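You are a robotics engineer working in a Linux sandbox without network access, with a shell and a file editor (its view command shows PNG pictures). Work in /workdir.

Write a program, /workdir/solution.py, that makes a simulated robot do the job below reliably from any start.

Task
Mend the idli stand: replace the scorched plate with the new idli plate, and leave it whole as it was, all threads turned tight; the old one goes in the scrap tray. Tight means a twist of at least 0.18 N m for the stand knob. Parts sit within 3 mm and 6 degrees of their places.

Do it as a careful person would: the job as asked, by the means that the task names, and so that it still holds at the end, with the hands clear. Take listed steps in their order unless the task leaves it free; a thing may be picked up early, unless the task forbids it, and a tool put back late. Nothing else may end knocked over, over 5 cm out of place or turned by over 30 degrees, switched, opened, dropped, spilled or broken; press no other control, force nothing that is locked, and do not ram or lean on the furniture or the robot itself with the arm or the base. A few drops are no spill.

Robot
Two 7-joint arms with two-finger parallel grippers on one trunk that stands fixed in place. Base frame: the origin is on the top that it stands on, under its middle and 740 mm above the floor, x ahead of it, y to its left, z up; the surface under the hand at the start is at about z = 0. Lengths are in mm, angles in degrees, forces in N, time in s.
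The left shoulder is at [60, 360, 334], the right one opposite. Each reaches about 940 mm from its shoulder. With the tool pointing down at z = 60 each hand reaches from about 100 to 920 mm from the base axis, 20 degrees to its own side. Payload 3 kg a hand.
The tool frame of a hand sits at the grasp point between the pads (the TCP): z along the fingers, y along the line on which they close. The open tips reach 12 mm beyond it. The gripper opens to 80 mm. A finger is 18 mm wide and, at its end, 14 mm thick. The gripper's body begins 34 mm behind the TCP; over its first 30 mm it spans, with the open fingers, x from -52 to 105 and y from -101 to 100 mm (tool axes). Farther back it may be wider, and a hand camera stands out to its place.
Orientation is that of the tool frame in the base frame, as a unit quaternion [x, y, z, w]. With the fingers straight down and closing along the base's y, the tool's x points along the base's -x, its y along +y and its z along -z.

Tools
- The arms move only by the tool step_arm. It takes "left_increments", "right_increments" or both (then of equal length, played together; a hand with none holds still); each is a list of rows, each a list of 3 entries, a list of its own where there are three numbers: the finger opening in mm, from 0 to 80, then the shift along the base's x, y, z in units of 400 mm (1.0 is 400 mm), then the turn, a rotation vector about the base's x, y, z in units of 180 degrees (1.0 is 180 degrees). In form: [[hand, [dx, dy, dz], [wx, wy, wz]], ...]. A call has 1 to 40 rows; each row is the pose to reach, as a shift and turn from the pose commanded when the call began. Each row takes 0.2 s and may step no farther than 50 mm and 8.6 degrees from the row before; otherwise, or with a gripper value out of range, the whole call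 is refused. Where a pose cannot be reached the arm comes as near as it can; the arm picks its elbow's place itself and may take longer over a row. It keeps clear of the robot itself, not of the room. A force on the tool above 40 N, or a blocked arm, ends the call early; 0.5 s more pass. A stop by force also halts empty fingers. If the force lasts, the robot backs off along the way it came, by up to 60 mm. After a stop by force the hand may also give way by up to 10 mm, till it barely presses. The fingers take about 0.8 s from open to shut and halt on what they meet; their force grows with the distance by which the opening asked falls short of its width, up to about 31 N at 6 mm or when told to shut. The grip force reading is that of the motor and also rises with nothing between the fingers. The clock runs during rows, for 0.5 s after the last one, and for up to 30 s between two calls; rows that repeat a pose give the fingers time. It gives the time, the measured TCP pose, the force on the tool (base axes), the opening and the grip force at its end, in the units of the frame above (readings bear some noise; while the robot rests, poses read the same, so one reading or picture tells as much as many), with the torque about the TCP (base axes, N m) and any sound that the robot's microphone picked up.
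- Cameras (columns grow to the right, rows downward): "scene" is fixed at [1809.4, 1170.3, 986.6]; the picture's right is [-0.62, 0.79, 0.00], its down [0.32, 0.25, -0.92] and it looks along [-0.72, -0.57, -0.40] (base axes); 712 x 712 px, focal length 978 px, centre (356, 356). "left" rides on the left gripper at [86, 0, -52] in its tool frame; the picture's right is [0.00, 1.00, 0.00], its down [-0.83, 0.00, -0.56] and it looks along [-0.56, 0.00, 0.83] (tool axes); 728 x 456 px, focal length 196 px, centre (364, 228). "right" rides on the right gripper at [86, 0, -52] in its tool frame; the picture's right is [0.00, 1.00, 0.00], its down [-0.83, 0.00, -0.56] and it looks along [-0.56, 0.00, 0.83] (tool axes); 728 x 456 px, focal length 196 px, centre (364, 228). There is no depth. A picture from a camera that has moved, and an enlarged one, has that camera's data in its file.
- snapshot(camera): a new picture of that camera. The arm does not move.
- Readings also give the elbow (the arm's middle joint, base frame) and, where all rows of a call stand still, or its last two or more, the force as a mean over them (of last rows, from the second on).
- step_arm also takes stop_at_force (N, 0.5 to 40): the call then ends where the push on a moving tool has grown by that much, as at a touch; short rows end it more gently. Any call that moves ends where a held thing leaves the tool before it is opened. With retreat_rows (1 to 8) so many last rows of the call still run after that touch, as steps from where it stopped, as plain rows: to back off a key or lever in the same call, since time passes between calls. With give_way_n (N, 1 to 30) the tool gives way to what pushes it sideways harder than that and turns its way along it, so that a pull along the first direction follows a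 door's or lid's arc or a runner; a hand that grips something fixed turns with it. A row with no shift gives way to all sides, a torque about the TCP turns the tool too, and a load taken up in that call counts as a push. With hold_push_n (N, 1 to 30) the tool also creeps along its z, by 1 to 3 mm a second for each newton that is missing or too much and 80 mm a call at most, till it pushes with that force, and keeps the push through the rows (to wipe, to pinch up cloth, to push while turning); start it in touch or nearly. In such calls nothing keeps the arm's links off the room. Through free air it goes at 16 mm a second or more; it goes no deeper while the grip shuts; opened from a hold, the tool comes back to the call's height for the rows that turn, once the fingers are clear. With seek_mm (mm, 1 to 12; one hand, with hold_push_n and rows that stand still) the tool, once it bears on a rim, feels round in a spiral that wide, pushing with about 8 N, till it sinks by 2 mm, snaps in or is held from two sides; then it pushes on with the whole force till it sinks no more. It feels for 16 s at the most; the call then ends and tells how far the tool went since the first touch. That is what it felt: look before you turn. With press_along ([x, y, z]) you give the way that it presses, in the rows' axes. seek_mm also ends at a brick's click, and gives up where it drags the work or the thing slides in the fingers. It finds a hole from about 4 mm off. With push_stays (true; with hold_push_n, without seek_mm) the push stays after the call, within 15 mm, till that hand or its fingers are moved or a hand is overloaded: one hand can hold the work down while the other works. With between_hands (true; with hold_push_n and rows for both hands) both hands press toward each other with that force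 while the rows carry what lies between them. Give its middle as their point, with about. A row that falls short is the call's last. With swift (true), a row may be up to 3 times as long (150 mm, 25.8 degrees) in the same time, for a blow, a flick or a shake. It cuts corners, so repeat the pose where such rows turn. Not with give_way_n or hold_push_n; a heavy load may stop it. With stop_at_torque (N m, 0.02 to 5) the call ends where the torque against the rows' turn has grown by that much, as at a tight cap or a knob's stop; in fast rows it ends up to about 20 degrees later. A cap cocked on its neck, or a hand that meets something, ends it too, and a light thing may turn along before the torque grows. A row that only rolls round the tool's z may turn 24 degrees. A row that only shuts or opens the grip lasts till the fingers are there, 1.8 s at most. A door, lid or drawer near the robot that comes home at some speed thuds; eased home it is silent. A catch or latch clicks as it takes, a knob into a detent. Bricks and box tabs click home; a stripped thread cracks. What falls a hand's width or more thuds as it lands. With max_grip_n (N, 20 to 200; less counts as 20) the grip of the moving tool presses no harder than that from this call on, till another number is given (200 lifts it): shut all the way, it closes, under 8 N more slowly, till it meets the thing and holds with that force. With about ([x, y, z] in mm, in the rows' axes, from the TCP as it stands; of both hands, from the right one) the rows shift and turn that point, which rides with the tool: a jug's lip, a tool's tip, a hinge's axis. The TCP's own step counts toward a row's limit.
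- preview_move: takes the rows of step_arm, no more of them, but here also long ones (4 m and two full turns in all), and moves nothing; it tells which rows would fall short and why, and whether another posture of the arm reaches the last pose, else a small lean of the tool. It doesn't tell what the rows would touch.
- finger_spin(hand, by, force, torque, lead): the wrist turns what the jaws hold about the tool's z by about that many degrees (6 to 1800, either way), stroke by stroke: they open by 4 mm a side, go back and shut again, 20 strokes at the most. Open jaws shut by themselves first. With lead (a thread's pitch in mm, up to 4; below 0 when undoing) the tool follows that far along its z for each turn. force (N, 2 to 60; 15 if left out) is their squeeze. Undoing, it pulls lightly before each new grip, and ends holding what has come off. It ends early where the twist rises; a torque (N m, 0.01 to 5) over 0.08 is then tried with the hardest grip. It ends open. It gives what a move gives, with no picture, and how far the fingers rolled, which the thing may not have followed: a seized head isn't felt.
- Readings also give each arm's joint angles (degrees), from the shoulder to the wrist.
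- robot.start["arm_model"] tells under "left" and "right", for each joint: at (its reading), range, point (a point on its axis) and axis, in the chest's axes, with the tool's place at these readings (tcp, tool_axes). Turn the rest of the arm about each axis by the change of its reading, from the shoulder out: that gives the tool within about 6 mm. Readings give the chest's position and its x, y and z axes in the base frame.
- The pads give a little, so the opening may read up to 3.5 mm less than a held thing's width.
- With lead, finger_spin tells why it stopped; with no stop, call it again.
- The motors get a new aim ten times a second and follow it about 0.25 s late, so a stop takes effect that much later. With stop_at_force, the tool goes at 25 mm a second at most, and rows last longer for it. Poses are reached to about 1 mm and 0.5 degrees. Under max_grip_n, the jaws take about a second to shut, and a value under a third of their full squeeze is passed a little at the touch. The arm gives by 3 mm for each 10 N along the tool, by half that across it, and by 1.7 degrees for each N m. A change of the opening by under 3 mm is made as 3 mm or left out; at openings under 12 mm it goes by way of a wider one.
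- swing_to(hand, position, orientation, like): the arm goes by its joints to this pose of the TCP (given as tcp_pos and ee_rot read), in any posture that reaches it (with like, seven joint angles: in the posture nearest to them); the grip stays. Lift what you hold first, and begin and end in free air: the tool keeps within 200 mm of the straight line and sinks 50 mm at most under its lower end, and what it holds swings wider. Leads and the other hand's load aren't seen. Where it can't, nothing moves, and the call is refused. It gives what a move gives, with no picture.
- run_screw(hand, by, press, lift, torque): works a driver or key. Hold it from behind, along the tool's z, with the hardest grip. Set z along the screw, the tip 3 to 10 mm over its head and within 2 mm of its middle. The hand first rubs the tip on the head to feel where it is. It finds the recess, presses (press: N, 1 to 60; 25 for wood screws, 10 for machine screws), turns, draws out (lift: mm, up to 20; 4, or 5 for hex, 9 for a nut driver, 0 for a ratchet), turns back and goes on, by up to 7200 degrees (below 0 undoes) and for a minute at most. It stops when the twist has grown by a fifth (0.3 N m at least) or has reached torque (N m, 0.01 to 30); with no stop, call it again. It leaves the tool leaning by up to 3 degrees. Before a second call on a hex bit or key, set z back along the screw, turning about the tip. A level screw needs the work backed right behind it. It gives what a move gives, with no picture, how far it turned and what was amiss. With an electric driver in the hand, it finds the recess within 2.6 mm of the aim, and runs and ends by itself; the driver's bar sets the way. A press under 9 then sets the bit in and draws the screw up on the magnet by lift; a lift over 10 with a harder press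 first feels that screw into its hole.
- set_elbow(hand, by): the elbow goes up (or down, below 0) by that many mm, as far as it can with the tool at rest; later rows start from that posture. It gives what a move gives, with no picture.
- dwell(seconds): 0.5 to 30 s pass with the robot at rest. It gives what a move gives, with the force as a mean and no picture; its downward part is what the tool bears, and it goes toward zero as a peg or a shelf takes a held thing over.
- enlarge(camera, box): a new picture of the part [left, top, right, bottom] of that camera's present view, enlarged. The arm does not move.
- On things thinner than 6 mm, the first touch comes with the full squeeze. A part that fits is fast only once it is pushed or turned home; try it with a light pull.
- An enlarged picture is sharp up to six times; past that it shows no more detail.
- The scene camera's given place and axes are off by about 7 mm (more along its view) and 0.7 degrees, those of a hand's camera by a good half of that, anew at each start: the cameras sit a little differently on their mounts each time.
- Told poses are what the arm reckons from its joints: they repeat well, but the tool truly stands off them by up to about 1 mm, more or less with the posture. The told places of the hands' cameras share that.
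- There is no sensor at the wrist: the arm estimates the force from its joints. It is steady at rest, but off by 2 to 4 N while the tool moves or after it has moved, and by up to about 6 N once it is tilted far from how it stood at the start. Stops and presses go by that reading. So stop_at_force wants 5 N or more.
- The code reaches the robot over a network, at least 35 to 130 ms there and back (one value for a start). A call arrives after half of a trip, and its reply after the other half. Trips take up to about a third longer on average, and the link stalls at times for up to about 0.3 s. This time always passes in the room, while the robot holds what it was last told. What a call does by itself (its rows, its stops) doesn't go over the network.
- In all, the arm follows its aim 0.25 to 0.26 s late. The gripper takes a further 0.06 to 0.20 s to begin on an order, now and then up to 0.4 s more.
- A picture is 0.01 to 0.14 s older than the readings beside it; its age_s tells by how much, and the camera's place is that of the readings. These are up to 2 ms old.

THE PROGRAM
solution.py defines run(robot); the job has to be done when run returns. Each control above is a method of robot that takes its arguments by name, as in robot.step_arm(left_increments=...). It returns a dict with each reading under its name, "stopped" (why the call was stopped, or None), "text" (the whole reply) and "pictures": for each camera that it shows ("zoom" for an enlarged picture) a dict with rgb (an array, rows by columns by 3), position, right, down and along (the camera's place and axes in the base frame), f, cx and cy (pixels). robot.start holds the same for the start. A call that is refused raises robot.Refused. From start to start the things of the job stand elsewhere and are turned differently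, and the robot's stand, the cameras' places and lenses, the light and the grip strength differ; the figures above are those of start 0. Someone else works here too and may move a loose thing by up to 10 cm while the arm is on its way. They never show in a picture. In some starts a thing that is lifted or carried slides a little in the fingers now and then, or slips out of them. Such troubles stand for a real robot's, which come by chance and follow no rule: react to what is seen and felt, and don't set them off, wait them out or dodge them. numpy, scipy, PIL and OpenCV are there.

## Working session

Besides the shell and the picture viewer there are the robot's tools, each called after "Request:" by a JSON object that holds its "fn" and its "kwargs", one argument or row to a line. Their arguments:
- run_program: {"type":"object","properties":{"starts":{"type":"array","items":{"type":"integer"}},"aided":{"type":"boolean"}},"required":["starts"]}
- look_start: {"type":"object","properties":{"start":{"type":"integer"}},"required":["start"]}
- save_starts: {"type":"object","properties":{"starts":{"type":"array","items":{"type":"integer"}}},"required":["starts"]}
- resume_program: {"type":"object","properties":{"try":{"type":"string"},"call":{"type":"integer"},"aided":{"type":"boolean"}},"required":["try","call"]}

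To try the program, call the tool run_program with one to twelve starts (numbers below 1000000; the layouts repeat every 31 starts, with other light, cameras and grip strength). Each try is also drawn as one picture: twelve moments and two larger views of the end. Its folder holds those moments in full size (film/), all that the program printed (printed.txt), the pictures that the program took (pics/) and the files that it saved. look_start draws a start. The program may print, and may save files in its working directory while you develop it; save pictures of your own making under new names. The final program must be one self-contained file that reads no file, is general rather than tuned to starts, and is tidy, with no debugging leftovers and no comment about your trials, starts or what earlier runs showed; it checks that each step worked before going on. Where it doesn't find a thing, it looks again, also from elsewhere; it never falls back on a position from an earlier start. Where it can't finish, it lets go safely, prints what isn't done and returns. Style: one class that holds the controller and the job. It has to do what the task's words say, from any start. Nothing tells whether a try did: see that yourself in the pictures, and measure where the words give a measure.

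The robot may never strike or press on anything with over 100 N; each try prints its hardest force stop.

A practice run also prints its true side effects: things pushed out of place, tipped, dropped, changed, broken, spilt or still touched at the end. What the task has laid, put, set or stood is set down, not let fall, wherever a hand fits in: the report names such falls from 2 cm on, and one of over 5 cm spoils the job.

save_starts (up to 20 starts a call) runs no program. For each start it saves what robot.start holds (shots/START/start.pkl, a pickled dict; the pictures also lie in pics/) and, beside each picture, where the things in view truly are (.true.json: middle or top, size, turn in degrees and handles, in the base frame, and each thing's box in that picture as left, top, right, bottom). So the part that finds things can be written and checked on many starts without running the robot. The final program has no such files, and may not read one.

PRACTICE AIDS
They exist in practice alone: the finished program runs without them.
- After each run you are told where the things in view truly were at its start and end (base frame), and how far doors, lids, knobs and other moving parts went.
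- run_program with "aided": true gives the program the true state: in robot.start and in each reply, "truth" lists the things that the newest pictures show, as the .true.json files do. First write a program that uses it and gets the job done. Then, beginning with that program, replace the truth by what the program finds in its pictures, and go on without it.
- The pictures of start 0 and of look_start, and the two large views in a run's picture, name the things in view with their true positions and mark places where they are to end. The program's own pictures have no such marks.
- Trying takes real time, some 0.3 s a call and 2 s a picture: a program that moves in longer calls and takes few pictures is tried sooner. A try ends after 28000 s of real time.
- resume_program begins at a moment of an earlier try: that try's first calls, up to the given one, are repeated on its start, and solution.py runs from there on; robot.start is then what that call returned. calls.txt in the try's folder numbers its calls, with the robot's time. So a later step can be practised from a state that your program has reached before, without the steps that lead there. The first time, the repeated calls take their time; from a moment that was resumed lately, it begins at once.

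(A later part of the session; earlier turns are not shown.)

```bash
cd /workdir; sed -n 520,1010p src.py
```

```text
        """The places near the guess, in its plane, where the model's outline lies best on edges."""
        points, normals = model
        frame = guess @ pose((0, 0, points[0, 2]))
        size = int(100 / step)
        flat, ticks = self.flatten(view, frame, reach + size * step, step)
        field, noise = self.edges(flat)
        field = field / (abs(field) + 6 * noise + 0.1)
        field = cv2.GaussianBlur(np.float32(np.dstack([field.real, field.imag])), (0, 0), 0.7)
        eye = apply(np.linalg.inv(frame), view['camera'][:3, 3])
        grow = eye[2] / (eye[2] - points[:, 2:] + points[0, 2])
        yaws = np.arange(-60, 60, 5) if model is FLAT else [0]
        scores = []
        for yaw in yaws:
            spots = eye[:2] + (points @ turn('z', yaw)[:2].T - eye[:2]) * grow
            column, row = np.clip(np.round(spots / step).astype(int) + size, 0, 2 * size).T
            way = (normals @ turn('z', yaw).T @ [1, 1j, 0]) ** 2
            kernel = np.zeros((2 * size + 1, 2 * size + 1, 2), np.float32)
            np.add.at(kernel, (row, column), np.c_[way.real, way.imag] / len(way))
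            scores.append(cv2.matchTemplate(field, kernel, cv2.TM_CCORR))
        scores, ticks, found = np.array(scores), ticks[size:-size], []
        for _ in range(count):
            k, row, column = np.unravel_index(scores.argmax(), scores.shape)
            found.append((scores.max(), guess @ pose((ticks[column], ticks[row], 0), turn('z', yaws[k]))))
            scores[:, np.hypot(ticks[:, None] - ticks[row], ticks - ticks[column]) < 60] = -1
        return found

    def fit(self, view, T, model, spans, freedom=6):
        """Draw the model's outline onto ever nearer edges; return its pose and the share that lies on one."""
        points, normals = model
        scale = view['f'] / np.linalg.norm(view['camera'][:3, 3] - T[:3, 3])
        field, noise = self.edges(cv2.GaussianBlur(view['image'], (0, 0), 0.8))
        field = np.float32(np.dstack([field.real, field.imag]))
        for span in spans:
            span = max(span * scale, 1.5)
            pixels = self.project(view, apply(T, points))
            along = self.project(view, apply(T, points + 0.01 * np.cross([0, 0, 1], normals))) - pixels
            across = along[:, ::-1] * [1, -1] / (np.linalg.norm(along, axis=1, keepdims=True) + 1e-12)
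            offsets = np.arange(-span, span + 0.01, 0.2)
            values = np.nan_to_num(self.sample(field, pixels[:, None] + offsets[:, None] * across[:, None], cv2.INTER_CUBIC))
            values = (values @ [1, 1j]) * np.conj(across @ [1, 1j])[:, None] ** 2
            inner = values.real[:, 1:-1]
            peaks = ((inner >= values.real[:, 2:]) & (inner > values.real[:, :-2]) & (inner > 3 * noise)
                     & (inner > abs(values.imag[:, 1:-1])))
            seen = peaks.any(1)
            if seen.sum() < 12:
                return T, 0
            best = (peaks * abs(inner) ** 0.25 * np.exp(-(offsets[1:-1] / span) ** 2)).argmax(1)
            targets = pixels + offsets[1:-1][best, None] * across

            def miss(v):
                moved = T @ nudge(np.pad(v, (0, 6 - freedom)))
                return np.sum((self.project(view, apply(moved, points[seen])) - targets[seen]) * across[seen], 1)

            result = least_squares(miss, np.zeros(freedom), loss='cauchy', f_scale=span / 4, max_nfev=12)
            T = T @ nudge(np.pad(result.x, (0, 6 - freedom)))
        return T, np.sum(abs(result.fun) < span / 2) / len(points)

    def find_plate(self, view, guess, reach, shifts=((0, 0), (8, 0), (-8, 0), (16, 0), (-16, 0))):
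        """The pose of a plate near the guess, or None; `shifts` are changes of height and pitch to try."""
        best, best_share = None, 0.33
        for rise, pitch in shifts if view else ():
            start = guess @ pose((0, 0, rise + HUB_TOP), turn('y', pitch)) @ pose((0, 0, -HUB_TOP))
            T = self.match(view, start, reach, FLAT)[0][1]
            T = self.fit(view, T, FACE, (5, 4, 3, 2, 1.5, 1))[0]
            T, share = self.fit(view, T, PLATE, (1, 0.7, 0.5))
            if share > best_share:
                best, best_share = T, share
            if share > 0.5:
                break
        return best

    def find_loose_plate(self, view, guess, reach):
        """As find_plate, for a plate on the table, which may lie upside down."""
        T = self.find_plate(view, guess @ OVERTURN if tilt_of(guess) > 90 else guess, reach)
        if T is not None and T[2, 3] > 10:
            face = self.fit(view, T, FACE, (3, 2, 1.5, 1, 0.7))[0]
            (_, upright), (underside, overturned) = (self.fit(view, face, model, (1, 0.7, 0.5)) for model in (PLATE, UNDERSIDE))
            if overturned > upright:
                return underside @ OVERTURN
        return T

    def find_foot(self, view, guess, reach):
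        if view is None:
            return None
        T, share = self.fit(view, self.match(view, guess, reach, FOOT)[0][1], FOOT, (3, 2, 1.2, 0.8), 2)
        return T if share > 0.45 else None

    def grey_spots(self, view):
        """Grey patches on the table that are round, dark and of the knob's size, as (likeness, pose)."""
        flat, ticks = self.flatten(view, at_height(MIDDLE, KNOB_RADIUS), SURVEYED + 50, 2.5)
        off = self.chroma(flat) - self.table_colour[view['hand']]
        grey, found = np.uint8((off[..., 1] > 0.3) & (off[..., 0] < 0.13)), []
        for contour in cv2.findContours(grey, cv2.RETR_EXTERNAL, cv2.CHAIN_APPROX_NONE)[0]:
            patch = cv2.drawContours(np.zeros_like(grey), [contour], 0, 1, -1)
            spots = ticks[np.argwhere(patch)[:, ::-1]]
            if len(spots) > 20 and np.median(flat[patch > 0, 1]) < np.nanmedian(flat[..., 1]) - 0.3:
                radii = 2 * np.sqrt(np.linalg.eigvalsh(np.cov(spots.T)))
                found.append((1 - abs(radii / KNOB_RADIUS - 1).max(), pose((*MIDDLE[:2, 3] + spots.mean(0), 0))))
        return [spot for spot in found if spot[0] > 0.5]

    @staticmethod
    def slopes(image, blur):
        image = cv2.GaussianBlur(np.float32(image), (0, 0), blur)
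        return np.nan_to_num(np.dstack([cv2.Sobel(image, -1, 1, 0), cv2.Sobel(image, -1, 0, 1)]))

    def find_knob(self, view, guess, reach):
        """The knob near the guess, by its dark silhouette: the spot under its head, with z along its axis; or None."""
        if view is None:
            return None
        for reach, step in ((reach, 1), (6, 0.4)):
            frame, size = pose(guess[:3, 3] + (0, 0, KNOB_RADIUS)), int(32 / step)
            flat, ticks = self.flatten(view, frame, reach + size * step, step)
            field = self.slopes(flat[..., :2].mean(2), 0.8) / step
            field /= np.linalg.norm(field, axis=2, keepdims=True) + 0.6
            eye, scores = (view['camera'] - frame)[:3, 3], []
            for rest in KNOB_RESTS:
                silhouette = np.full((2 * size + 1, 2 * size + 1), 255, np.uint8)
                for part in KNOB_PARTS:
                    rays = apply(rest, part) - (0, 0, KNOB_RADIUS) - eye
                    spots = (eye - rays * eye[2] / rays[:, 2:])[:, :2] / step + size
                    cv2.fillConvexPoly(silhouette, cv2.convexHull(np.int32(16 * spots)), 0, shift=4)
                kernel = self.slopes(silhouette, 0.7)
                scores.append(cv2.matchTemplate(field, kernel / np.linalg.norm(kernel, axis=2).sum(), cv2.TM_CCORR))
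            k, row, column = np.unravel_index(np.argmax(scores), np.shape(scores))
            guess = pose(guess[:3, 3] + (ticks[size + column], ticks[size + row], 0), KNOB_RESTS[k][:3, :3])
        self.knob_score = np.max(scores)
        if np.max(scores) < 0.5:
            return None
        return guess @ pose(rotation=turn('x', 180)) if k == 0 and self.shows_bore(view, guess) else guess

    def shows_bore(self, view, knob):
        """Whether the end of the knob that is up has a hole in it: a dark spot, with brighter ground all round."""
        flat = self.flatten(view, pose(knob[:3, 3] + (0, 0, KNOB_HEIGHT)), 10, 1)[0].mean(2)
        ground = np.min([np.roll(flat, shift, (0, 1)) for shift in polar(5, np.arange(0, 360, 45)).round().astype(int)], 0)
        self.bore_score = (ground - flat)[5:-5, 5:-5].max()
        return self.bore_score > 0.25

    @staticmethod
    def chroma(image):
        return image[..., [0, 2]] - image[..., 1:2]

    def is_table(self, view, flat):
        off = self.chroma(flat) - self.table_colour[view['hand']]
        return (abs(off[..., 0]) < 0.13) & (abs(off[..., 1]) < 0.28)

    def find_tray(self, view, guess, reach):
        """The pose of the tray as a red square of its size, or None."""
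        if view is None:
            return None
        flat, ticks = self.flatten(view, at_height(guess, TRAY_TOP - 4), reach + TRAY_SIZE, 3)
        red = np.uint8(self.chroma(flat)[..., 0] - self.table_colour[view['hand']][0] > 0.35)
        for contour in cv2.findContours(red, cv2.RETR_EXTERNAL, cv2.CHAIN_APPROX_SIMPLE)[0]:
            middle, sides, _ = cv2.minAreaRect(contour)
            if np.all(abs(3 * np.array(sides) - TRAY_SIZE) < 20) and 9 * cv2.contourArea(contour) > 0.5 * TRAY_SIZE ** 2:
                return pose((*apply(guess, (*(ticks[0] + 3 * np.array(middle)), 0))[:2], TRAY_FLOOR))
        return None

    def is_scorched(self, view, plate):
        """Steel is greyer than the table; a scorched plate is redder than it."""
        flat = self.flatten(view, plate @ pose((0, 0, FACE_TOP)), 50, 2)[0]
        return np.nanmedian(self.chroma(flat)[..., 0]) > self.table_colour[view['hand']][0] + 0.1

    # ------------------------------------------------------------------ getting to know the table

    @staticmethod
    def seat(level):
        return FIRST_SEAT + SPACING * level

    def overviews(self):
        """Wide views of the table from one place after another; the first two cover all of it."""
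        for x, y, yaw in ((400, 125, 0), (330, 480, 45), (500, 0, 0), (300, 60, -30)):
            for hand, side in SIDE.items():
                self.take_turn(hand)
                if self.swing(hand, tool_pose((x, side * y, HIGH), side * yaw, UPRIGHT_CAMERA)):
                    view = self.look()
                    if hand not in self.table_colour:
                        self.learn_table_colour(view)
                    yield view

    def learn_table_colour(self, view):
        colours = self.chroma(self.flatten(view, MIDDLE, 400, 5)[0][:, 45:115]).reshape(-1, 2)
        colours = colours[np.isfinite(colours).all(1)]
        counts, red, blue = np.histogram2d(*colours.T, bins=(np.arange(-1, 1.5, 0.05), np.arange(-2, 1, 0.1)))
        i, j = np.unravel_index(cv2.blur(counts, (3, 3)).argmax(), counts.shape)
        self.table_colour[view['hand']] = np.median(colours[(abs(colours - (red[i], blue[j])) < (0.15, 0.3)).all(1)], 0)

    def go_over(self, point, hands=SIDE, yaw=None, z=HIGH):
        """Bring a camera as nearly over a point as an arm comfortably can, if asked at about that yaw."""
        ticks = np.arange(-240, 241, 60)
        dx, dy, yaws = (a.ravel() for a in np.meshgrid(ticks, ticks, np.arange(-180, 180, 30)))
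        goals = tool_pose(np.c_[point[0] + dx, point[1] + dy, np.full(len(dx), z)], yaws, UPRIGHT_CAMERA)
        goals[:, :2, 3] += polar(42, yaws)
        options = []
        for hand in hands:
            joints, margin = self.postures(hand, goals, [0])
            cost = np.hypot(dx, dy) + 10 * (45 - margin[:, 0]) + abs(joints[:, 0, 4]) - 30 * (hand == self.hand)
            cost += 0 if yaw is None else 3 * abs(wrap(yaws - yaw))
            options += [(cost[i], hand, goals[i], joints[i, 0]) for i in np.argsort(cost)[:4]]
        for _, hand, goal, joints in sorted(options, key=lambda option: option[0]):
            self.take_turn(hand)
            if self.swing(hand, at_height(goal, HIGH), joints):
                if z < HIGH:
                    self.lift(z)
                return self.call('dwell', seconds=0.5)
        raise RuntimeError('no arm gets a view of %s' % np.round(point[:2]))

    def search(self, what, suspects, confirm, views=()):
        """Go over each place that a wide view suggests till `confirm` finds the thing there."""
        seen = []
        for batch in itertools.chain([views], ([view] for view in self.overviews())):
            hints = sorted((hint for view in batch for hint in suspects(view)), key=lambda hint: -hint[0])
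            for guess in [guess for _, guess in hints][:4]:
                if sum(apart(guess, other) < 30 for other in seen) < 2:
                    seen.append(guess)
                    found = confirm(guess)
                    if found is not None:
                        return found
        raise RuntimeError('the %s is nowhere to be seen' % what)

    def search_stand(self, views=()):
        def suspects(view):
            if not self.stack:
                return self.match(view, MIDDLE, SURVEYED, FOOT, 3, 2.5)
            return self.match(view, at_height(MIDDLE, self.seat(len(self.stack) - 1)), SURVEYED, FLAT, 2, 2.5)

        def confirm(guess):
            self.go_over(guess[:2, 3])
            return self.see_stand(guess, 40)

        return self.search('stand', suspects, confirm, views)

    def search_plate(self, views=()):
        """The pose of a plate on the table that is none of those already known."""
        def unknown(T):
            known = [other for name, other in self.lying.items() if name != KNOB]
            return all(apart(T, other) > 70 for other in known + [self.stand])

        def suspects(view):
            return [hint for hint in self.match(view, at_height(MIDDLE, 3), SURVEYED + 50, FLAT, 6, 2.5) if unknown(hint[1])]

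        def confirm(guess):
            outward = (guess - self.stand)[:2, 3] / apart(guess, self.stand)
            self.go_over(guess[:2, 3] + outward * max(0, 190 - apart(guess, self.stand)))
            plate = self.find_loose_plate(self.look(apply(guess, (0, 0, FACE_TOP)), 125), guess, 30)
            return plate if plate is not None and unknown(plate) and plate[2, 3] < 60 else None

        return self.search('plate', suspects, confirm, views)

    def search_knob(self):
        """Note where the knob is: on the rod, on the top plate, or on the table; begin over the stand."""
        def confirm(guess):
            self.go_over(guess[:2, 3])
            return self.find_knob(self.look(guess[:3, 3], 70), guess, 30)

        view = self.look((*self.stand[:2, 3], ROD_TOP), 110)
        if self.find_knob(view, at_height(self.stand, KNOB_SEAT + THREAD_LENGTH), 3) is not None:
            self.screwed = self.screwed or 0
        else:
            knob = self.find_knob(view, at_height(self.stand, self.top[2, 3] + 6), 65)
            self.screwed = None
            self.lying[KNOB] = self.search(KNOB, self.grey_spots, confirm) if knob is None else knob

    def search_tray(self, views=()):
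        def suspects(view):
            tray = self.find_tray(view, MIDDLE, 500)
            return [] if tray is None else [(1, tray)]

        return self.search('scrap tray', suspects, lambda tray: tray, views)

    def see_tray(self):
        """Note where the tray is; return whether it showed from where the hand is."""
        tray = self.find_tray(self.look(), self.tray, 120)
        self.tray = self.search_tray() if tray is None else tray
        return tray is not None

    def see_stand(self, guess, reach):
        """Look at the stand from where the hand is and note its place; return how many plates are on it, or None."""
        expected = len(self.stack)
        view = self.look((*guess[:2, 3], self.seat(expected - 1) + FACE_TOP), PLATE_RADIUS + 15 + reach)
        for count in sorted(range(LEVELS + 1), key=lambda count: abs(count - expected)):
            if count == 0:
                top = self.find_foot(view, pose((*guess[:2, 3], 0)), reach)
            else:
                top = self.find_plate(view, pose((*guess[:2, 3], self.seat(count - 1))), reach)
                if top is None or tilt_of(top) > 5 or top[2, 3] < FIRST_SEAT - 8:
                    continue
                count = int(round((top[2, 3] - FIRST_SEAT) / SPACING)) + 1
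                if self.hand not in self.calibrated and abs(count - expected) < 2:
                    count = expected
            if top is not None:
                if count and count == self.count:
                    self.yaws = [yaw + wrap(yaw_of(top) - yaw_of(self.top), 120) for yaw in self.yaws]
                elif 0 < count < (self.count or 0) and apart(top, self.stand) > 8:
                    self.yaws = []
                self.count, self.top, self.stand = count, top, pose((*apply(top, (0, 0, FACE_TOP))[:2], 0))
                self.top_scorched = count > 0 and self.is_scorched(view, top)
                return count
        return None

    def calibrate(self, hand):
        """Find how the camera truly sits on its hand, from views of the top plate from several sides."""
        bearing = heading_of(self.stand[:2, 3] - self.shoulder(hand))
        told, seen = [], []
        for yaw, aside, z in ((0, 0, HIGH), (-75, 70, 300), (75, -70, 300), (-150, 0, 300), (40, 90, HIGH), (-40, -90, 300)):
            yaw = bearing + SIDE[hand] * yaw
            self.go_over(self.stand[:2, 3] + polar(aside, yaw + 90), [hand], yaw, z)
            view = self.look(apply(self.top, (0, 0, FACE_TOP)), PLATE_RADIUS + 25)
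            plate = self.find_plate(view, pose((*self.top[:2, 3], self.seat(LEVELS - 1))), 20)
            if plate is not None:
                told.append(view['told'])
                seen.append(np.linalg.inv(view['camera']) @ plate @ pose((0, 0, FACE_TOP)))
            if len(told) == 4:
                break
        if len(told) < 3:
            raise RuntimeError('the %s camera does not see the stand well' % hand)

        def miss(v):
            plates = np.array(told) @ nudge(v) @ np.array(seen)
            places, tilts = plates[:, :3, 3], np.degrees(plates[:, :2, 2])
            return np.r_[(places - places.mean(0)).ravel() / 0.2, (tilts - tilts.mean(0)).ravel() / 0.25, tilts.mean(0) / 0.3,
                         (places[:, 2].mean() - self.seat(LEVELS - 1) - FACE_TOP) / 0.3, v / (4, 4, 8, 0.4, 0.4, 0.4)]

        self.camera_error[hand] = nudge(least_squares(miss, np.zeros(6), loss='soft_l1').x)
        self.calibrated.add(hand)
        self.top = told[-1] @ self.camera_error[hand] @ seen[-1] @ pose((0, 0, -FACE_TOP))
        self.stand = pose((*self.top[:2, 3], 0))

    @staticmethod
    def without_hand(view):
        """A wide view with the open fingers and the gripper's body blanked out."""
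        rows, columns = np.indices(view['image'].shape[:2])
        aside, below = abs(columns - view['centre'][0]) / view['f'], (rows - view['centre'][1]) / view['f']
        hidden = (below > 0.8) | ((below > 0.24) & (aside > 0.31) & (aside < 0.45 + below))
        return dict(view, image=np.where(hidden[..., None], np.float32('nan'), view['image']))

    def draw_map(self, views):
        """Mark the bare table; whatever is bright and neither a part of the job nor the robot counts as tall."""
        free = bright = False
        columns = [(self.stand[:2, 3], PLATE_RADIUS + 15, ROD_TOP), (self.tray[:2, 3], 0.75 * TRAY_SIZE, TRAY_TOP), ((0, 0), 110, 330)]
        columns += [(T[:2, 3], PLATE_RADIUS + 15, HUB_TOP + 20) for T in self.lying.values()]
        columns += [(self.shoulder(hand), 150, 330) for hand in SIDE]
        for view in views:
            flat, ticks = self.flatten(self.without_hand(view), pose(), MAP_HALF, CELL)
            cells, eye = np.dstack(np.meshgrid(ticks, ticks)), view['camera'][:3, 3]
            table = self.is_table(view, flat)
            known = np.zeros_like(table)
            for middle, radius, top in columns:
                for z in np.linspace(0, top, 8):
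                    known |= np.linalg.norm(cells + (eye[:2] - cells) * z / eye[2] - middle, axis=2) < radius
            free |= table
            bright |= ~table & ~known & (flat[..., 1] > np.median(flat[table][:, 1]) - 0.35)
        self.free = cv2.morphologyEx(np.uint8(free), cv2.MORPH_CLOSE, np.ones((3, 3)))
        tall = cv2.morphologyEx(np.uint8(bright) & ~self.free, cv2.MORPH_OPEN, np.ones((3, 3)))
        self.tall_distance = CELL * cv2.distanceTransform(1 - tall, cv2.DIST_L2, 5)

    def survey(self):
        views = list(itertools.islice(self.overviews(), 4))
        self.search_stand(views)
        for hand in sorted(SIDE, key=lambda hand: hand != self.hand):
            self.calibrate(hand)
        self.lying[NEW] = self.search_plate(views)
        self.tray = self.search_tray(views)
        self.draw_map(views)

    def free_spots(self, radius, near, z):
        """Points at a height over bare places for a thing of that radius: the handiest ones, and a spread of the rest."""
        ticks = np.arange(-MAP_HALF, MAP_HALF + 1, CELL)
        cells = np.dstack(np.meshgrid(ticks, ticks))[::7, ::7].reshape(-1, 2)
        room = CELL * cv2.distanceTransform(self.free, cv2.DIST_L2, 5)[::7, ::7].ravel()
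        room = np.minimum(room, self.room(cells))
        from_robot = np.linalg.norm(cells[:, None] - [(0, 0), *map(self.shoulder, SIDE)], axis=2).min(1)
        cost = np.linalg.norm(cells - near[:2, 3], axis=1) + 1000 * (room < radius + 20) + 3 * np.maximum(280 - from_robot, 0)
        fits = (room > radius + 10) & (cells[:, 0] > 120) & (np.linalg.norm(cells - MIDDLE[:2, 3], axis=1) < SURVEYED)
        if not fits.any():
            raise RuntimeError('the table has no room left')
        spots = np.c_[cells, np.full(len(cells), z)][fits][np.argsort(cost[fits])]
        return spots[:12], spots[12::len(spots) // 30 + 1]

    def overlap(self, plate):
        """How far a plate on the table has to come out to be clear of the stand."""
        return max(0, 2 * PLATE_RADIUS + 8 - apart(plate, self.stand))

    def check_spot(self, spot, radius):
        view = self.look((*spot[:2, 3], 0), radius + 25)
        flat, ticks = self.flatten(view, at_height(pose(spot[:3, 3]), 0), radius + 8, 3)
        other = ~self.is_table(view, flat) & np.isfinite(flat[..., 0]) & (np.hypot(ticks, ticks[:, None]) < radius + 8)
        if cv2.erode(np.uint8(other), np.ones((5, 5))).any():
            self.blocked.append(spot)
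            raise RuntimeError('something lies where it meant to set down')

    def check_stand(self):
        before = self.stand
        count = self.see_stand(self.stand, 12)
        if count is None:
            count = self.see_stand(self.stand, 120)
        if count != len(self.stack) or apart(self.stand, before) > 25:
            raise RuntimeError('the stand is not as it was left')

    def see_knob_height(self, highest=ROD_TOP + 5):
        """The height of the knob's underside on or over the rod: where its dark neck ends against the steel."""
        view = self.look((*self.stand[:2, 3], ROD_TOP), 32)
        bearing = heading_of((view['camera'] - self.stand)[:2, 3])
        ring = self.stand[:2, 3] + polar(NECK_RADIUS, bearing + np.arange(-60, 61, 10))
        heights = np.arange(highest, KNOB_SEAT - 8, -0.25)
        points = np.array([[(*spot, z) for spot in ring] for z in heights])
        bright = np.nan_to_num(np.median(self.sample(view['image'], self.project(view, points)).mean(2), 1), nan=9)
        return heights[6 + (bright[6:] - bright[:-6] > 0.45).argmax()]

    # ------------------------------------------------------------------ handling plates

    def hub_grip(self, plate, like, depth):
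        """The tool pose, turned like another, with the pads' middle that deep under the top of the hub."""
        lean = np.cross((0, 0, 1), plate[:3, 2]) * (tilt_of(plate) > 1.5)
        rotation = Rotation.from_rotvec(lean).as_matrix() @ like[:3, :3]
        return pose(apply(plate, (0, 0, HUB_TOP - depth)) - rotation @ (0, 0, PAD_MIDDLE), rotation)

    def see_lying(self, name, reach):
        """Look for a thing on the table where it was last seen, and note its pose."""
        guess = self.lying.pop(name)
        self.missing = name
        if name == KNOB:
            found = self.find_knob(self.look(guess[:3, 3], reach + 40), guess, reach)
        else:
            found = self.find_loose_plate(self.look(apply(guess, (0, 0, FACE_TOP)), reach + 90), guess, reach)
        if found is None or apart(found, guess) > reach + 10:
            raise RuntimeError('the %s is not where it was' % name)
        self.lying[name], self.missing = found, None
        return found

    def check_lying(self, name, reach):
        """As see_lying, for a thing that should still lie as it did."""
        before, found = self.lying[name], self.see_lying(name, reach)
        if apart(found, before) > 25 or found[:3, 2] @ before[:3, 2] < 0.8:
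            raise RuntimeError('the %s has been moved' % name)
        return found

    def close_on(self, name, width):
        self.lying.pop(name, None)
        self.missing = name
        self.set_fingers(0)
        if not self.holds(width):
            raise RuntimeError('the fingers missed the %s' % name)

    def push(self, goal, step, touch, slack=4):
        """Go to a pose against light drag, as on the rod; fail where something bars the way."""
        for _ in range(4):
            before = self.tcp(self.hand)
            if not self.move(goal, step, touch=touch):
                return
            if np.linalg.norm(self.tcp(self.hand)[:3, 3] - goal[:3, 3]) < slack:
                return
            if np.linalg.norm(self.tcp(self.hand)[:3, 3] - before[:3, 3]) < 3:
                break
        raise RuntimeError('something is in the way of the %s hand' % self.hand)

    def see_held(self, held):
        """The pose in the tool frame of the plate in the hand, given where it should be."""
        if not self.holds(HUB_WIDTH):
            raise RuntimeError('the plate has slipped out')
        tcp = self.tcp(self.hand)
        plate = self.find_plate(self.look(apply(tcp @ held, (0, 0, FACE_TOP)), PLATE_RADIUS + 15), tcp @ held, 10,
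                                ((0, 0), (-4, 0), (0, 8), (0, -8), (-8, 0), (0, 16), (0, -16)))
        return held if plate is None else np.linalg.inv(tcp) @ plate

    def grip_top(self, like):
        """Grip the hub of the top plate, as deep as the rod allows."""
        grip = self.hub_grip(self.top, like, GRIP_DEPTH)
        grip[2, 3] = max(grip[2, 3], LOWEST_ON_ROD)
        self.move(at_height(grip, HOVER))
        self.move(at_height(grip, grip[2, 3] + 22), 20)
        self.settle(at_height(grip, grip[2, 3] + 22))
        self.push(grip, 5, 6, 2)
        self.set_fingers(0)
        if not self.holds(HUB_WIDTH):
            raise RuntimeError('the fingers missed the hub')
        self.refuge = self.tcp(self.hand)

    def fetch_from_stand(self, grip):
        """Draw the top plate off the rod; return its pose in the tool frame."""
        self.grip_top(grip)
        self.missing = self.stack.pop()
        self.push(at_height(self.refuge, HOVER), 8, 12)
        self.call('dwell', seconds=0.5)
        return np.linalg.inv(self.refuge) @ self.top

    def fetch_from_table(self, name, grip, depth):
        """Take up a plate that lies on the table; return its pose in the tool frame."""
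        self.cross(grip, 45)
        self.check_lying(name, 110)
        near = self.hub_grip(self.lying[name], grip, depth)
        self.move(at_height(near, near[2, 3] + 60))
```

```bash
cd /workdir; sed -n 1010,1260p src.py
```

```text
        self.move(at_height(near, near[2, 3] + 60))
        self.call('dwell', seconds=0.5)
        plate = self.check_lying(name, 20)
        grip = self.hub_grip(plate, grip, depth)
        self.settle(at_height(grip, grip[2, 3] + 25))
        self.push(grip, 8, 6, 2)
        self.close_on(name, HUB_WIDTH)
        self.refuge = self.tcp(self.hand)
        held = np.linalg.inv(self.refuge) @ plate
        outward = (plate - self.stand)[:3, 3] * (1, 1, 0) / apart(plate, self.stand)
        if self.overlap(plate) and self.stack:
            self.refuge = pose(outward * self.overlap(plate) + (0, 0, 1)) @ self.refuge
            self.push(self.refuge, 8, 10)
        self.push(at_height(self.refuge, self.refuge[2, 3] + 15), 5, 12)
        self.refuge = self.level_pose(self.refuge @ held, 0) @ np.linalg.inv(held)
        self.move(at_height(self.refuge, HOVER), 30)
        self.call('dwell', seconds=0.5)
        return held

    @staticmethod
    def level_pose(T, z):
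        return pose((*T[:2, 3], z), turn('z', yaw_of(T)))

    def lower(self, goal):
        """Go straight down till what is held bears on something, which should be at the goal."""
        for _ in range(8):
            before = self.tcp(self.hand)[2, 3]
            touched = self.move(at_height(goal, goal[2, 3] - 4), 5, touch=5)
            height = self.tcp(self.hand)[2, 3]
            if not touched or height < goal[2, 3] + 2 or before - height < 1.2:
                break
        if height > goal[2, 3] + 15:
            raise RuntimeError('something lies under what the %s hand is setting down' % self.hand)

    def set_down(self, goal):
        self.move(at_height(goal, min(goal[2, 3] + 25, self.tcp(self.hand)[2, 3])), 30)
        self.lower(goal)
        self.release()

    def release(self):
        self.set_fingers(80)
        self.refuge = None
        self.rise(max(HOVER, self.tcp(self.hand)[2, 3]))
        self.call('dwell', seconds=0.5)

    def lay_plate(self, name, held, drop, floor):
        """Carry the held plate to the drop pose, and lay it on the table or in the tray."""
        def laid(held):
            return pose((*drop[:2, 3], floor), turn('z', yaw_of(drop @ held))) @ np.linalg.inv(held)

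        self.refuge = drop
        held = self.see_held(held)
        self.cross(laid(held))
        held = self.see_held(held)
        self.set_down(laid(held))
        self.lying[name] = laid(held) @ held
        self.see_lying(name, 25)

    def choose_place(self, source, scrap, leans):
        """Plan the way from a point to the scrap tray or a bare spot; return grip, drop and the floor's height."""
        def set_out(*places):
            turns = np.arange(-120, 121, 30)
            return self.set_out([transfers(source, goals, turns, [lean]) for lean in leans for goals in places], PLATE_LOAD)

        height = HUB_TOP - GRIP_DEPTH + PAD_MIDDLE
        route = scrap and set_out([(*self.tray[:2, 3], TRAY_FLOOR + height)])
        if route:
            grip, drop = route
            if not self.see_tray() or apart(self.tray, drop) > 30:
                raise RuntimeError('the scrap tray has been moved')
            drop[:2, 3] = self.tray[:2, 3]
            return grip, drop, TRAY_FLOOR
        route = set_out(*self.free_spots(PLATE_RADIUS, self.tray if scrap else self.stand, height))
        if route is None:
            raise RuntimeError('no arm has a clear way to a bare spot')
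        self.check_spot(route[1], PLATE_RADIUS)
        return *route, 0

    def unstack(self):
        """Move the top plate to a bare spot or, if it is the scorched one, to the scrap tray."""
        level = len(self.stack) - 1
        scrap = level == 0 or self.stack[-1] == SCORCHED
        grip, drop, floor = self.choose_place((*self.stand[:2, 3], self.seat(level) + HUB_TOP), scrap, [LEAN])
        self.cross(grip, 45)
        self.check_stand()
        if self.top_scorched:
            self.stack[-1], self.wanted[level] = SCORCHED, NEW
        if self.top_scorched == scrap:
            self.yaws.append(yaw_of(self.top) - STAGGER * level)
            self.lay_plate(self.stack[-1], self.fetch_from_stand(grip), drop, floor)
        elif scrap:
            raise RuntimeError('no plate looks scorched')

    def shift(self, name):
        """Move a plate on the table to a bare spot or, if it is the scorched one, to the scrap tray."""
        if tilt_of(self.lying[name]) > 90:
            return self.flip(name)
        grip, drop, floor = self.choose_place(apply(self.lying[name], (0, 0, HUB_TOP)), name == SCORCHED, [LEAN, 25, 5])
        self.lay_plate(name, self.fetch_from_table(name, grip, GRIP_DEPTH), drop, floor)

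    def flip(self, name):
        """Turn an overturned plate: raise its edge on one finger, pinch it, and let it down on the other finger."""
        def frames(spots, headings):
            return pose(np.reshape(spots, (-1, 1, 3)) * (1, 1, 0), turn('z', np.ravel(headings))).reshape(-1, 4, 4)

        plate = self.lying[name]
        gaps = frames(plate[:3, 3], yaw_of(plate) + np.add.outer((0, 120, 240), (-10, 0, 10)))
        spots = frames(np.vstack(self.free_spots(PLATE_RADIUS + 15, plate, 0))[::2], np.arange(0, 360, 30))
        pairs = np.array([(gap @ scoop_pose(side), spot @ scoop_pose(-side)) for side in (1, -1) for gap in gaps for spot in spots
                          if abs(wrap(yaw_of(spot) - yaw_of(gap))) > 30])
        route = self.set_out([self.with_room(pairs, name)], HANGING_LOAD, heights=[HIGH])
        if route is None:
            raise RuntimeError('no arm has room to turn the %s over' % name)
        side = np.sign(route[0][2, 1])
        gap, spot = route[0] @ np.linalg.inv(scoop_pose(side)), route[1] @ np.linalg.inv(scoop_pose(-side))
        self.check_spot(spot, PLATE_RADIUS)
        self.move(at_height(route[0], HIGH), arc=True)
        for z, reach in ((HIGH, 110), (HOVER, 20)):
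            self.move(gap @ scoop_pose(side, z=z))
            self.call('dwell', seconds=0.5)
            gap[:2, 3] = self.check_lying(name, reach)[:2, 3]
        self.settle(gap @ scoop_pose(side, z=70))
        self.push(gap @ scoop_pose(side), 5, 6, 2)
        self.missing = name
        del self.lying[name]
        self.move(gap @ scoop_pose(side, 53), 5)
        for tilt, bank, deeper in ((16, 59, 2), (28, 68, 6), (42, 60, 9), (55, 40, 12), (57, 22, 12)):
            edge = polar(2 * PLATE_RADIUS, tilt) - (PLATE_RADIUS + 3, 0)
            self.move(gap @ scoop_pose(side, *edge - polar(40, -bank), bank) @ pose((0, 0, deeper)), 8)
        self.set_fingers(24)
        self.move(self.tcp(self.hand) @ pose((0, 0, 6)), 4)
        self.close_on(name, EDGE_WIDTH)
        self.refuge = spot @ scoop_pose(-side, 41, 79)
        self.move(pose(gap[:3, :3] @ (45, 0, 10)) @ self.tcp(self.hand), 12)
        self.lift(HIGH, step=20)
        self.move(at_height(self.refuge, HIGH), 25, arc=True)
        self.lift(125, step=25)
        self.move(self.refuge, 5, touch=5)
        self.set_fingers(80)
        self.move(spot @ scoop_pose(-side, 51), 5)
        self.move(spot @ scoop_pose(-side, 85), 4)
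        self.release()
        self.lying[name] = spot
        self.see_lying(name, 50)

    def wanted_yaw(self, level):
        """The yaw that keeps the stack's stagger, by the median of what the plates had."""
        return self.yaws[-1] + np.median(wrap(np.array(self.yaws) - self.yaws[-1], 120)) + STAGGER * level

    def restack(self):
        """Thread the next plate onto the rod."""
        level = len(self.stack)
        name = self.wanted[level]
        twist = wrap(self.wanted_yaw(level) - yaw_of(self.lying[name]), 120)
        turns = [angle for angle in (twist - 120, twist, twist + 120) if abs(angle) < 165]
        goal = *self.stand[:2, 3], self.seat(level) + HUB_TOP + 3
        route = self.set_out([transfers(apply(self.lying[name], (0, 0, HUB_TOP)), [goal], turns, [LEAN])], PLATE_LOAD)
        if route is None:
            return self.shift(name)
        grip, drop = route
        self.check_stand()
        held = self.fetch_from_table(name, grip, GRIP_DEPTH if level else GRIP_DEPTH - 2)

        def seated(held):
            plate = self.level_pose(drop @ held, self.seat(level))
            plate = plate @ pose(rotation=turn('z', wrap(self.wanted_yaw(level) - yaw_of(plate), 120)))
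            plate[:2, 3] = self.stand[:2, 3]
            return plate @ np.linalg.inv(held)

        held = self.see_held(held)
        self.cross(seated(held))
        goal = seated(self.see_held(held))
        self.thread(goal, ROD_TOP - self.seat(level) - HUB_BOTTOM)
        self.refuge = at_height(self.tcp(self.hand), max(goal[2, 3], LOWEST_ON_ROD + 4))
        self.push(at_height(self.refuge, self.refuge[2, 3] + 12), 10, 6, 6)
        self.lower(self.refuge)
        self.release()
        self.stack.append(name)
        self.missing = None
        self.check_stand()

    def thread(self, goal, rise, wiggle=0):
        """Get the held thing's bore over the rod's tip, which it meets that far above the goal."""
        rings = [(0, 0)] + [(1.4, a) for a in range(0, 360, 60)] + [(2.8, a) for a in range(0, 360, 36)]
        for radius, angle in rings:
            over = pose((*polar(radius, angle), rise + 4)) @ goal
            self.move(over, 10)
            self.settle(over)
            self.move(at_height(over, over[2, 3] - 13), 3, touch=6)
            for angle in (-wiggle, wiggle, 0):
                if self.tcp(self.hand)[2, 3] < over[2, 3] - 9:
                    return
                if angle:
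                    self.roll(angle, 6, hold_push_n=12)
            self.lift(over[2, 3], step=5)
        raise RuntimeError('the bore does not find the rod')

    def top_error(self):
        """How far the top plate has to be turned to keep the stagger."""
        return wrap(self.wanted_yaw(len(self.stack) - 1) - yaw_of(self.top), 120)

    def align_top(self):
        """Raise the top plate a little on the rod, and turn it into place."""
        level = len(self.stack) - 1
        hub = *self.stand[:2, 3], self.seat(level) + HUB_TOP
        route = self.set_out([transfers(hub, [hub], [self.top_error()], [LEAN])], heights=[HOVER])
        if route is None:
            raise RuntimeError('no arm has a clear way to the top plate')
        self.check_stand()
        self.grip_top(route[0])
        self.count = None
        goal = self.stand @ pose(rotation=turn('z', self.top_error())) @ np.linalg.inv(self.stand) @ self.refuge
        self.push(at_height(self.refuge, goal[2, 3] + 5), 5, 10)
        self.move(at_height(goal, goal[2, 3] + 5), 3)
        self.lower(at_height(goal, max(goal[2, 3], LOWEST_ON_ROD + 4)))
        self.release()
        self.check_stand()

    # ------------------------------------------------------------------ handling the knob

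    def knob_grip(self, like):
        """The tool pose, turned like another, that grips the knob on the rod."""
        rise = THREAD_LENGTH * np.clip(1 - self.screwed / THREAD_ANGLE, 0, 1)
        return pose((*self.stand[:2, 3], KNOB_SEAT + rise + KNOB_GRIP), like[:3, :3])

    def reach_round_knob(self, grip):
        self.set_fingers(48)
        self.settle(at_height(grip, grip[2, 3] + 28))
        self.push(grip, 8, 6, 2)

    def strokes(self, way):
        """Grip the knob again and again, ready to turn it that way; yield how far the wrist can go each time."""
        knob = *self.stand[:2, 3], KNOB_SEAT + KNOB_GRIP
        for roll in ROLLS:
            route = self.set_out([transfers(knob, [knob], [0], [0])], roll=roll, heights=[HOVER])
            if route:
                break
        else:
            raise RuntimeError('no arm has room to turn the knob')
        self.check_stand()
        axis = self.stand
        self.reach_round_knob(self.knob_grip(route[0]))
        while True:
            if apart(axis, self.stand) > 4:
                axis = self.stand
            grip = self.knob_grip(route[0] @ pose(rotation=turn('z', -way * roll)))
            grip[:2, 3] = axis[:2, 3]
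            self.set_fingers(48)
            self.roll(wrap(yaw_of(self.tcp(self.hand)) - yaw_of(grip)), 22)
            self.move(grip)
            self.set_fingers(0)
```

```bash
cd /workdir; sed -n 1260,1502p src.py; cat dev/tail.py; cat dev/mk.sh
```

```text
            self.set_fingers(0)
            if not self.holds(KNOB_WIDTH):
                raise RuntimeError('the fingers missed the knob')
            yield 2 * roll

    def twist(self, angle, push, steps=1):
        """Turn the knob while pressing on it; return how far the stand turned along, and the torque's mean reading."""
        before, torques = self.top, []
        for _ in range(steps):
            self.roll(angle / steps, 15, hold_push_n=push)
            torques.append(self.readings[self.hand + '_moment'][2])
        self.check_stand()
        slip = abs(wrap(yaw_of(self.top) - yaw_of(before), 120))
        self.screwed += angle - np.sign(angle) * slip
        return slip, np.mean(torques)

    def loosen(self):
        """Turn the knob off its thread: in short steps at first, pressing harder if the stand turns along."""
        push = 1.5 * PUSH
        for stroke in self.strokes(-1):
            for angle in [15, 15, stroke - 30] if self.screwed > THREAD_ANGLE - 30 else [stroke]:
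                if self.twist(-angle, push)[0] > 5:
                    push += 3.5
                if push > 2 * PUSH:
                    raise RuntimeError('the stand turns along with the knob')
            if self.screwed < -60:
                return self.release()

    def tighten(self):
        """Screw the knob down till the twist is ample; press harder if the stand turns along before that."""
        push, running = PUSH, []
        for stroke in self.strokes(1):
            quick = np.clip(THREAD_ANGLE - 20 - self.screwed, 0, stroke) // NIP * NIP
            for angle in filter(None, [quick] + [NIP] * int((stroke - quick) // NIP)):
                slip, torque = self.twist(angle, min(push, 2 * PUSH), 3 if angle == NIP else 1)
                if self.screwed < THREAD_ANGLE:
                    running.append(torque)
                twist, turned_along = torque - np.median(running or 0), slip > 2 and angle == NIP
                if twist > (TIGHT if turned_along else 1.5 * TIGHT) and angle == NIP and self.knob_is_down():
                    self.twist_reached = twist
                    return self.release()
                push += 4 * turned_along
                if slip > 15 or push > 3 * PUSH or self.screwed > 1.3 * THREAD_ANGLE:
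                    raise RuntimeError('the knob does not come tight')

    def knob_is_down(self):
        return self.see_knob_height() < KNOB_SEAT + 3

    def lay_knob(self, drop):
        self.refuge = drop
        self.cross(drop)
        self.set_down(drop)
        self.lying[KNOB] = pose((*drop[:2, 3], 0))
        self.see_lying(KNOB, 40)

    def take_knob_off(self):
        """Lift the unscrewed knob off the rod, and stand it on the table."""
        knob = *self.stand[:2, 3], KNOB_SEAT + KNOB_GRIP
        spots = self.free_spots(KNOB_ROOM, self.stand, KNOB_GRIP)
        route = self.set_out([transfers(knob, some, np.arange(-60, 61, 30), [0]) for some in spots], KNOB_LOAD)
        if route is None:
            raise RuntimeError('no arm has a clear way for the knob')
        grip, drop = route
        self.check_spot(drop, 30)
        self.cross(grip, 45)
        self.check_stand()
        grip = self.knob_grip(grip)
        self.refuge, self.missing = grip, KNOB
        self.reach_round_knob(grip)
        self.close_on(KNOB, KNOB_WIDTH)
        self.lift(grip[2, 3] + 6, step=3)
        self.call('dwell', seconds=0.5)
        self.check_stand()
        if self.top[2, 3] > self.seat(LEVELS - 1) + 3:
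            self.screwed, self.missing = 150, None
            return self.set_down(grip)
        self.lift(HOVER, step=8)
        self.screwed = None
        self.lay_knob(drop)

    def fetch_knob(self, grip):
        """Take up the knob from where it lies loose."""
        self.cross(grip, 45)
        grip[:2, 3] = self.check_lying(KNOB, 110)[:2, 3]
        self.move(at_height(grip, min(HOVER, grip[2, 3] + 90)))
        self.call('dwell', seconds=0.5)
        grip[:2, 3] = self.check_lying(KNOB, 20)[:2, 3]
        self.set_fingers(52)
        self.settle(at_height(grip, grip[2, 3] + 30))
        self.lower(at_height(grip, grip[2, 3] + 4))
        self.close_on(KNOB, KNOB_WIDTH)
        self.refuge = self.tcp(self.hand)
        self.lift(HOVER, step=20)

    def right_knob(self):
        """Tip a fallen knob a quarter turn toward upright, or else move it to where there is room for that."""
        knob = self.lying[KNOB]
        source, tilt, turns = knob[:3, 3] + (0, 0, KNOB_GRIP), tilt_of(knob), np.arange(-90, 91, 45)
        spots, choices = np.vstack(self.free_spots(KNOB_ROOM, MIDDLE, KNOB_GRIP)), []
        if tilt > 45 and knob[2, 3] == 0:
            yaws = heading_of(knob[:, 2]) + np.arange(0, 360, 360 if tilt < 135 else 30)
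            choices.append([transfers(source, spots, turns, TIPPING[::way], yaws + 90 - 90 * way) for way in (1, -1)])
        for askew in ([0], [-30, -15, 15, 30]):
            yaws = heading_of(knob[:, 2]) + np.add.outer((0, 90, 180, 270), askew).ravel()
            choices.append([transfers(source, spots[::2], turns, [lean], yaws) for lean in (0, 15, 30, 45)])
        route = self.set_out([self.with_room(np.concatenate(pairs), KNOB) for pairs in choices], KNOB_LOAD)
        if route is None:
            raise RuntimeError('no arm has a clear way to the fallen knob')
        self.check_spot(route[1], 30)
        self.fetch_knob(route[0])
        self.lay_knob(route[1])

    def put_knob_on(self):
        """Set the knob on the tip of the rod."""
        goal = *self.stand[:2, 3], KNOB_SEAT + KNOB_GRIP
        pairs = transfers((*self.lying[KNOB][:2, 3], KNOB_GRIP), [goal], np.arange(-90, 91, 30), [0])
        route = self.set_out([self.with_room(pairs, KNOB)], KNOB_LOAD, WIGGLE)
        if route is None:
            return self.right_knob()
        grip, drop = route
        self.check_stand()
        self.fetch_knob(grip)
        drop[:2, 3] = self.stand[:2, 3]
        self.cross(drop)
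        self.move(at_height(drop, ROD_TOP + KNOB_GRIP + 15), 10)
        self.call('dwell', seconds=0.5)
        self.check_stand()
        if not self.holds(KNOB_WIDTH):
            raise RuntimeError('the knob has slipped out')
        drop[:3, 3] = *self.stand[:2, 3], self.tcp(self.hand)[2, 3] - self.see_knob_height(ROD_TOP + 22) + KNOB_SEAT
        self.thread(drop, ROD_TOP - KNOB_SEAT, WIGGLE)
        if self.see_knob_height() > ROD_TOP - 4:
            raise RuntimeError('the knob is not on the rod')
        self.screwed, self.missing = 0, None
        self.release()

    # ------------------------------------------------------------------ the job

    def scrapped(self):
        return SCORCHED in self.lying and apart(self.lying[SCORCHED], self.tray) < 35

    def astray(self):
        """A sound plate that lies upside down or, within reach, on another thing or in the scrap tray; or None."""
        for name, T in self.lying.items():
            propped = T[2, 3] + PLATE_RADIUS * np.sin(np.radians(tilt_of(T))) > 16 or apart(T, self.tray) < 0.75 * TRAY_SIZE
            if name not in (KNOB, SCORCHED) and (tilt_of(T) > 90 or propped and (len(self.stack) < 2 or not self.overlap(T))):
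                return name
        return None

    def inspect(self):
        """Look the finished work over: the stand, then the scrap tray."""
        self.go_over(self.stand[:2, 3])
        self.check_stand()
        self.go_over(self.tray[:2, 3])
        self.see_tray()
        self.see_lying(SCORCHED, 110)
        self.inspected = self.scrapped()

    def next_step(self):
        """The step that the state of things calls for, as a method and its arguments; None when all is done."""
        if self.tall_distance is None:
            return self.survey,
        if KNOB in self.lying and (tilt_of(self.lying[KNOB]) > 45 or self.lying[KNOB][2, 3] > 0):
            return self.right_knob,
        if self.astray():
            return self.shift, self.astray()
        if SCORCHED not in self.lying:
            if self.screwed is not None:
                return self.loosen if self.screwed > 0 else self.take_knob_off,
            return self.unstack,
        if not self.scrapped():
            return self.shift, SCORCHED
        if self.screwed is None:
            if self.stack and abs(self.top_error()) > 3:
                return self.align_top,
            return self.restack if len(self.stack) < LEVELS else self.put_knob_on,
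        if not self.twist_reached:
            return self.tighten,
        return None if self.inspected else (self.inspect,)

    def let_go(self):
        """Set down what the hand holds where that is safe, and draw the hand back."""
        if self.refuge is not None and self.opening[self.hand] == 0 and self.holds((0.7, 40)):
            if apart(self.tcp(self.hand), self.refuge) > 10:
                self.cross(self.refuge, 15)
            self.set_down(self.refuge)
        else:
            self.release()

    def recover(self):
        """Free the hand, then find the stand again, and the thing that went missing."""
        self.let_go()
        if self.tall_distance is None:
            return
        self.go_over(self.stand[:2, 3])
        if self.see_stand(self.stand, 120) is None:
            self.search_stand()
        if self.missing == KNOB:
            self.search_knob()
        elif self.missing and self.count == len(self.stack) + 1:
            self.stack.append(self.missing)
        elif self.missing:
            self.lying[self.missing] = self.search_plate()
        self.missing = None

    def attempt(self, step, *arguments):
        """Carry out a step; return whether it went well."""
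        try:
            step(*arguments)
        except (RuntimeError, self.robot.Refused) as trouble:
            print('%s: %s' % (step.__name__.replace('_', ' '), trouble))
            return False
        return True

    def report(self):
        faults = {'the scorched plate is not in the scrap tray': not self.scrapped(),
                  'the new plate is not on the stand': NEW not in self.stack,
                  'the stand lacks plates': len(self.stack) < LEVELS,
                  'the knob has not been screwed on tight': not self.twist_reached,
                  'the work has not been looked over': not self.inspected}
        if any(faults.values()):
            print('Not done: %s.' % '; '.join(fault for fault, present in faults.items() if present))
        else:
            print('Done: the stand is mended, its knob tightened with about %.2f N m.' % self.twist_reached)

    def mend(self):
        troubles, step = 0, self.next_step()
        for _ in range(MOST_STEPS):
            if step is None or troubles > MOST_TROUBLES:
                break
            if self.attempt(*step):
                step = self.next_step()
            else:
                troubles, step = troubles + 1, (self.recover,)
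        if step is not None and not self.attempt(self.let_go):
            self.attempt(self.release)
        for hand in SIDE:
            self.attempt(self.park, hand)
        self.report()


def run(robot):
    IdliStandMender(robot).mend()


# ---- development harness (not part of the final program)
import time, traceback, pickle, os
def _fmt(x):
    if isinstance(x,np.ndarray) and x.shape==(4,4):
        return '<%.1f %.1f %.1f y%.1f t%.1f>'%(*x[:3,3],yaw_of(x),tilt_of(x))
    if isinstance(x,np.ndarray): return np.array2string(x,precision=1,suppress_small=True,separator=',').replace(' ','') if x.size<9 else 'arr'
    if isinstance(x,(tuple,list)): return '('+','.join(_fmt(v) for v in x[:6])+')'
    if isinstance(x,dict): return 'view' if 'image' in x else '{}'
    if isinstance(x,(float,np.floating)): return '%.2f'%x
    return 'fn' if callable(x) else str(x)
class Dev(IdliStandMender):
    def __init__(s,robot):
        s.logf=open('log.txt','w'); s.depth=0; s.n=0
        class R:
            Refused=robot.Refused; start=robot.start
            def __getattr__(_,name):
                def f(**k):
                    s.n+=1
                    try: r=getattr(robot,name)(**k)
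                    except robot.Refused as e: s.log('REFUSED',name,e); raise
                    h=k.get('hand') or ('left' if 'left_increments' in k else 'right')
                    if name=='preview_move' and 'every' not in r['text']: s.log('PREVIEW',r['text'][:260])
                    if r.get('stopped') or name=='finger_spin' or r.get('sound'):
                        s.log('STOP',name,h,r[h+'_tcp_pos'],'F',r[h+'_wrist_force'],'M',r[h+'_moment'],'w',r[h+'_gripper_width'],str(r['stopped'])[:110],{a:b for a,b in r.items() if a in('fingers rolled','strokes','sound')})
                    extra=[a for a in r if not a.startswith(('left_','right_','chest','time_s','stopped','text','pictures','truth','every','fingers rolled','strokes')) and 'would fall' not in a]
                    extra=[a for a in extra if not ('joints allow' in a or a=='taken' or 'cx and cy' in a)]
                    if extra: s.log('EXTRA',{a:r[a] for a in extra})
                    return r
                return f
        super().__init__(R())
    def log(s,*a): print('%4d %6.1f'%(s.n,s.readings['time_s']),'. '*s.depth+' '.join(map(str,a)),file=s.logf,flush=True)
    def truth(s):
        if 'truth' not in s.robot.start: return
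        T=s.robot.snapshot(camera=s.hand)['truth']
        s.log('TRUTH',' | '.join('%s %s y%s t%s'%(t['name'][-10:],t['centre'],t['yaw'],t.get('tilt')) for t in T if 'scrap' not in t['name'] and 'leaf' not in t['name']).replace('.0',''))
    def dump(s):
        pickle.dump({k:v for k,v in s.__dict__.items() if k not in('robot','logf','readings') and not callable(v)},open('state_%03d.pkl'%s.n,'wb'))
def _wrap(name,enter):
    f=getattr(IdliStandMender,name,None)
    if f is None: return
    def g(s,*a,**k):
        if enter:
            if s.depth==0: s.dump()
            s.log('>',name,*[_fmt(v) for v in a]); s.depth+=1
        t=time.process_time()
        try: r=f(s,*a,**k)
        except Exception as e:
            if enter: s.log('!',name,repr(e),'at',[f.name for f in traceback.extract_tb(e.__traceback__) if f.name!='g'],_fmt(s.tcp(s.hand)),s.readings[s.hand+'_gripper_width'])
            raise
        finally: s.depth-=enter
        if not enter: s.log(name,s.hand[0],*[_fmt(v) for v in a if name in('see_lying','close_on','thread','calibrate')],'->',_fmt(r),*_more(s,name,a))
        elif s.depth==0: s.truth()
        return r
    g.__name__=name; setattr(Dev,name,g)
def _more(s,name,a):
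    if name=='see_lying' and a[0]==KNOB: return ['k%.2f b%.2f'%(s.knob_score,getattr(s,'bore_score',0))]
    if name=='calibrate': X=s.camera_error[a[0]]; return [X[:3,3].round(2),rotvec(X[:3,:3]).round(2),_fmt(s.top)]
    if name=='see_stand': return [_fmt(s.top),s.top_scorched,'q%.2f'%s.q]
    if name in('see_lying','see_held'): return ['q%.2f'%s.q]+([_fmt(s.tcp(s.hand)@s.lastheld)] if name=='see_held' else [])
    if name in('close_on','thread','set_down','grip_top','twist'): return [_fmt(s.tcp(s.hand)),s.readings[s.hand+'_gripper_width'],s.readings[s.hand+'_gripper_force']]
    if name=='set_out': return [np.round(s.readings[s.hand+'_joint angles']).astype(int)]
    return []
_fit=IdliStandMender.fit
def _f(s,*a,**k):
    r=_fit(s,*a,**k); s.q=r[1]; return r
Dev.fit=_f; Dev.q=0
_sh=IdliStandMender.see_held
def _h(s,*a):
    s.lastheld=_sh(s,*a); return s.lastheld
IdliStandMender.see_held=_h
for _n in 'survey loosen align_top take_knob_off put_knob_on tighten unstack restack shift recover flip right_knob inspect search_plate search_stand search_knob'.split(): _wrap(_n,1)
for _n in 'twist see_knob_height grip_top calibrate see_stand see_lying see_held close_on thread set_out search_tray'.split(): _wrap(_n,0)
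def run(robot):
    if RESUME:
        st=pickle.load(open(RESUME,'rb')); s0=pickle.load(open(os.path.dirname(RESUME)+'/start.pkl','rb'))
        now=dict(robot.start); robot.start={**s0,**({'truth':[]} if 'truth' in now else {})}
        d=Dev(robot); d.readings.update(now); d.__dict__.update(st); d.depth=0
    else:
        pickle.dump({k:v for k,v in robot.start.items() if k!='truth'},open('start.pkl','wb')); d=Dev(robot)
    try: HOOK(d) if HOOK else d.mend()
    except Exception: d.log(traceback.format_exc()[-700:]); d.log(d.readings['text'].replace('\n',' | ')[-1500:]); print('FAILED')
RESUME=None; HOOK=None
#!/bin/bash
# usage: mk.sh [extra python text]
cd /workdir; (cat src.py dev/tail.py; echo "$1") > solution.py; python -c "import ast;ast.parse(open('solution.py').read())" && date
```

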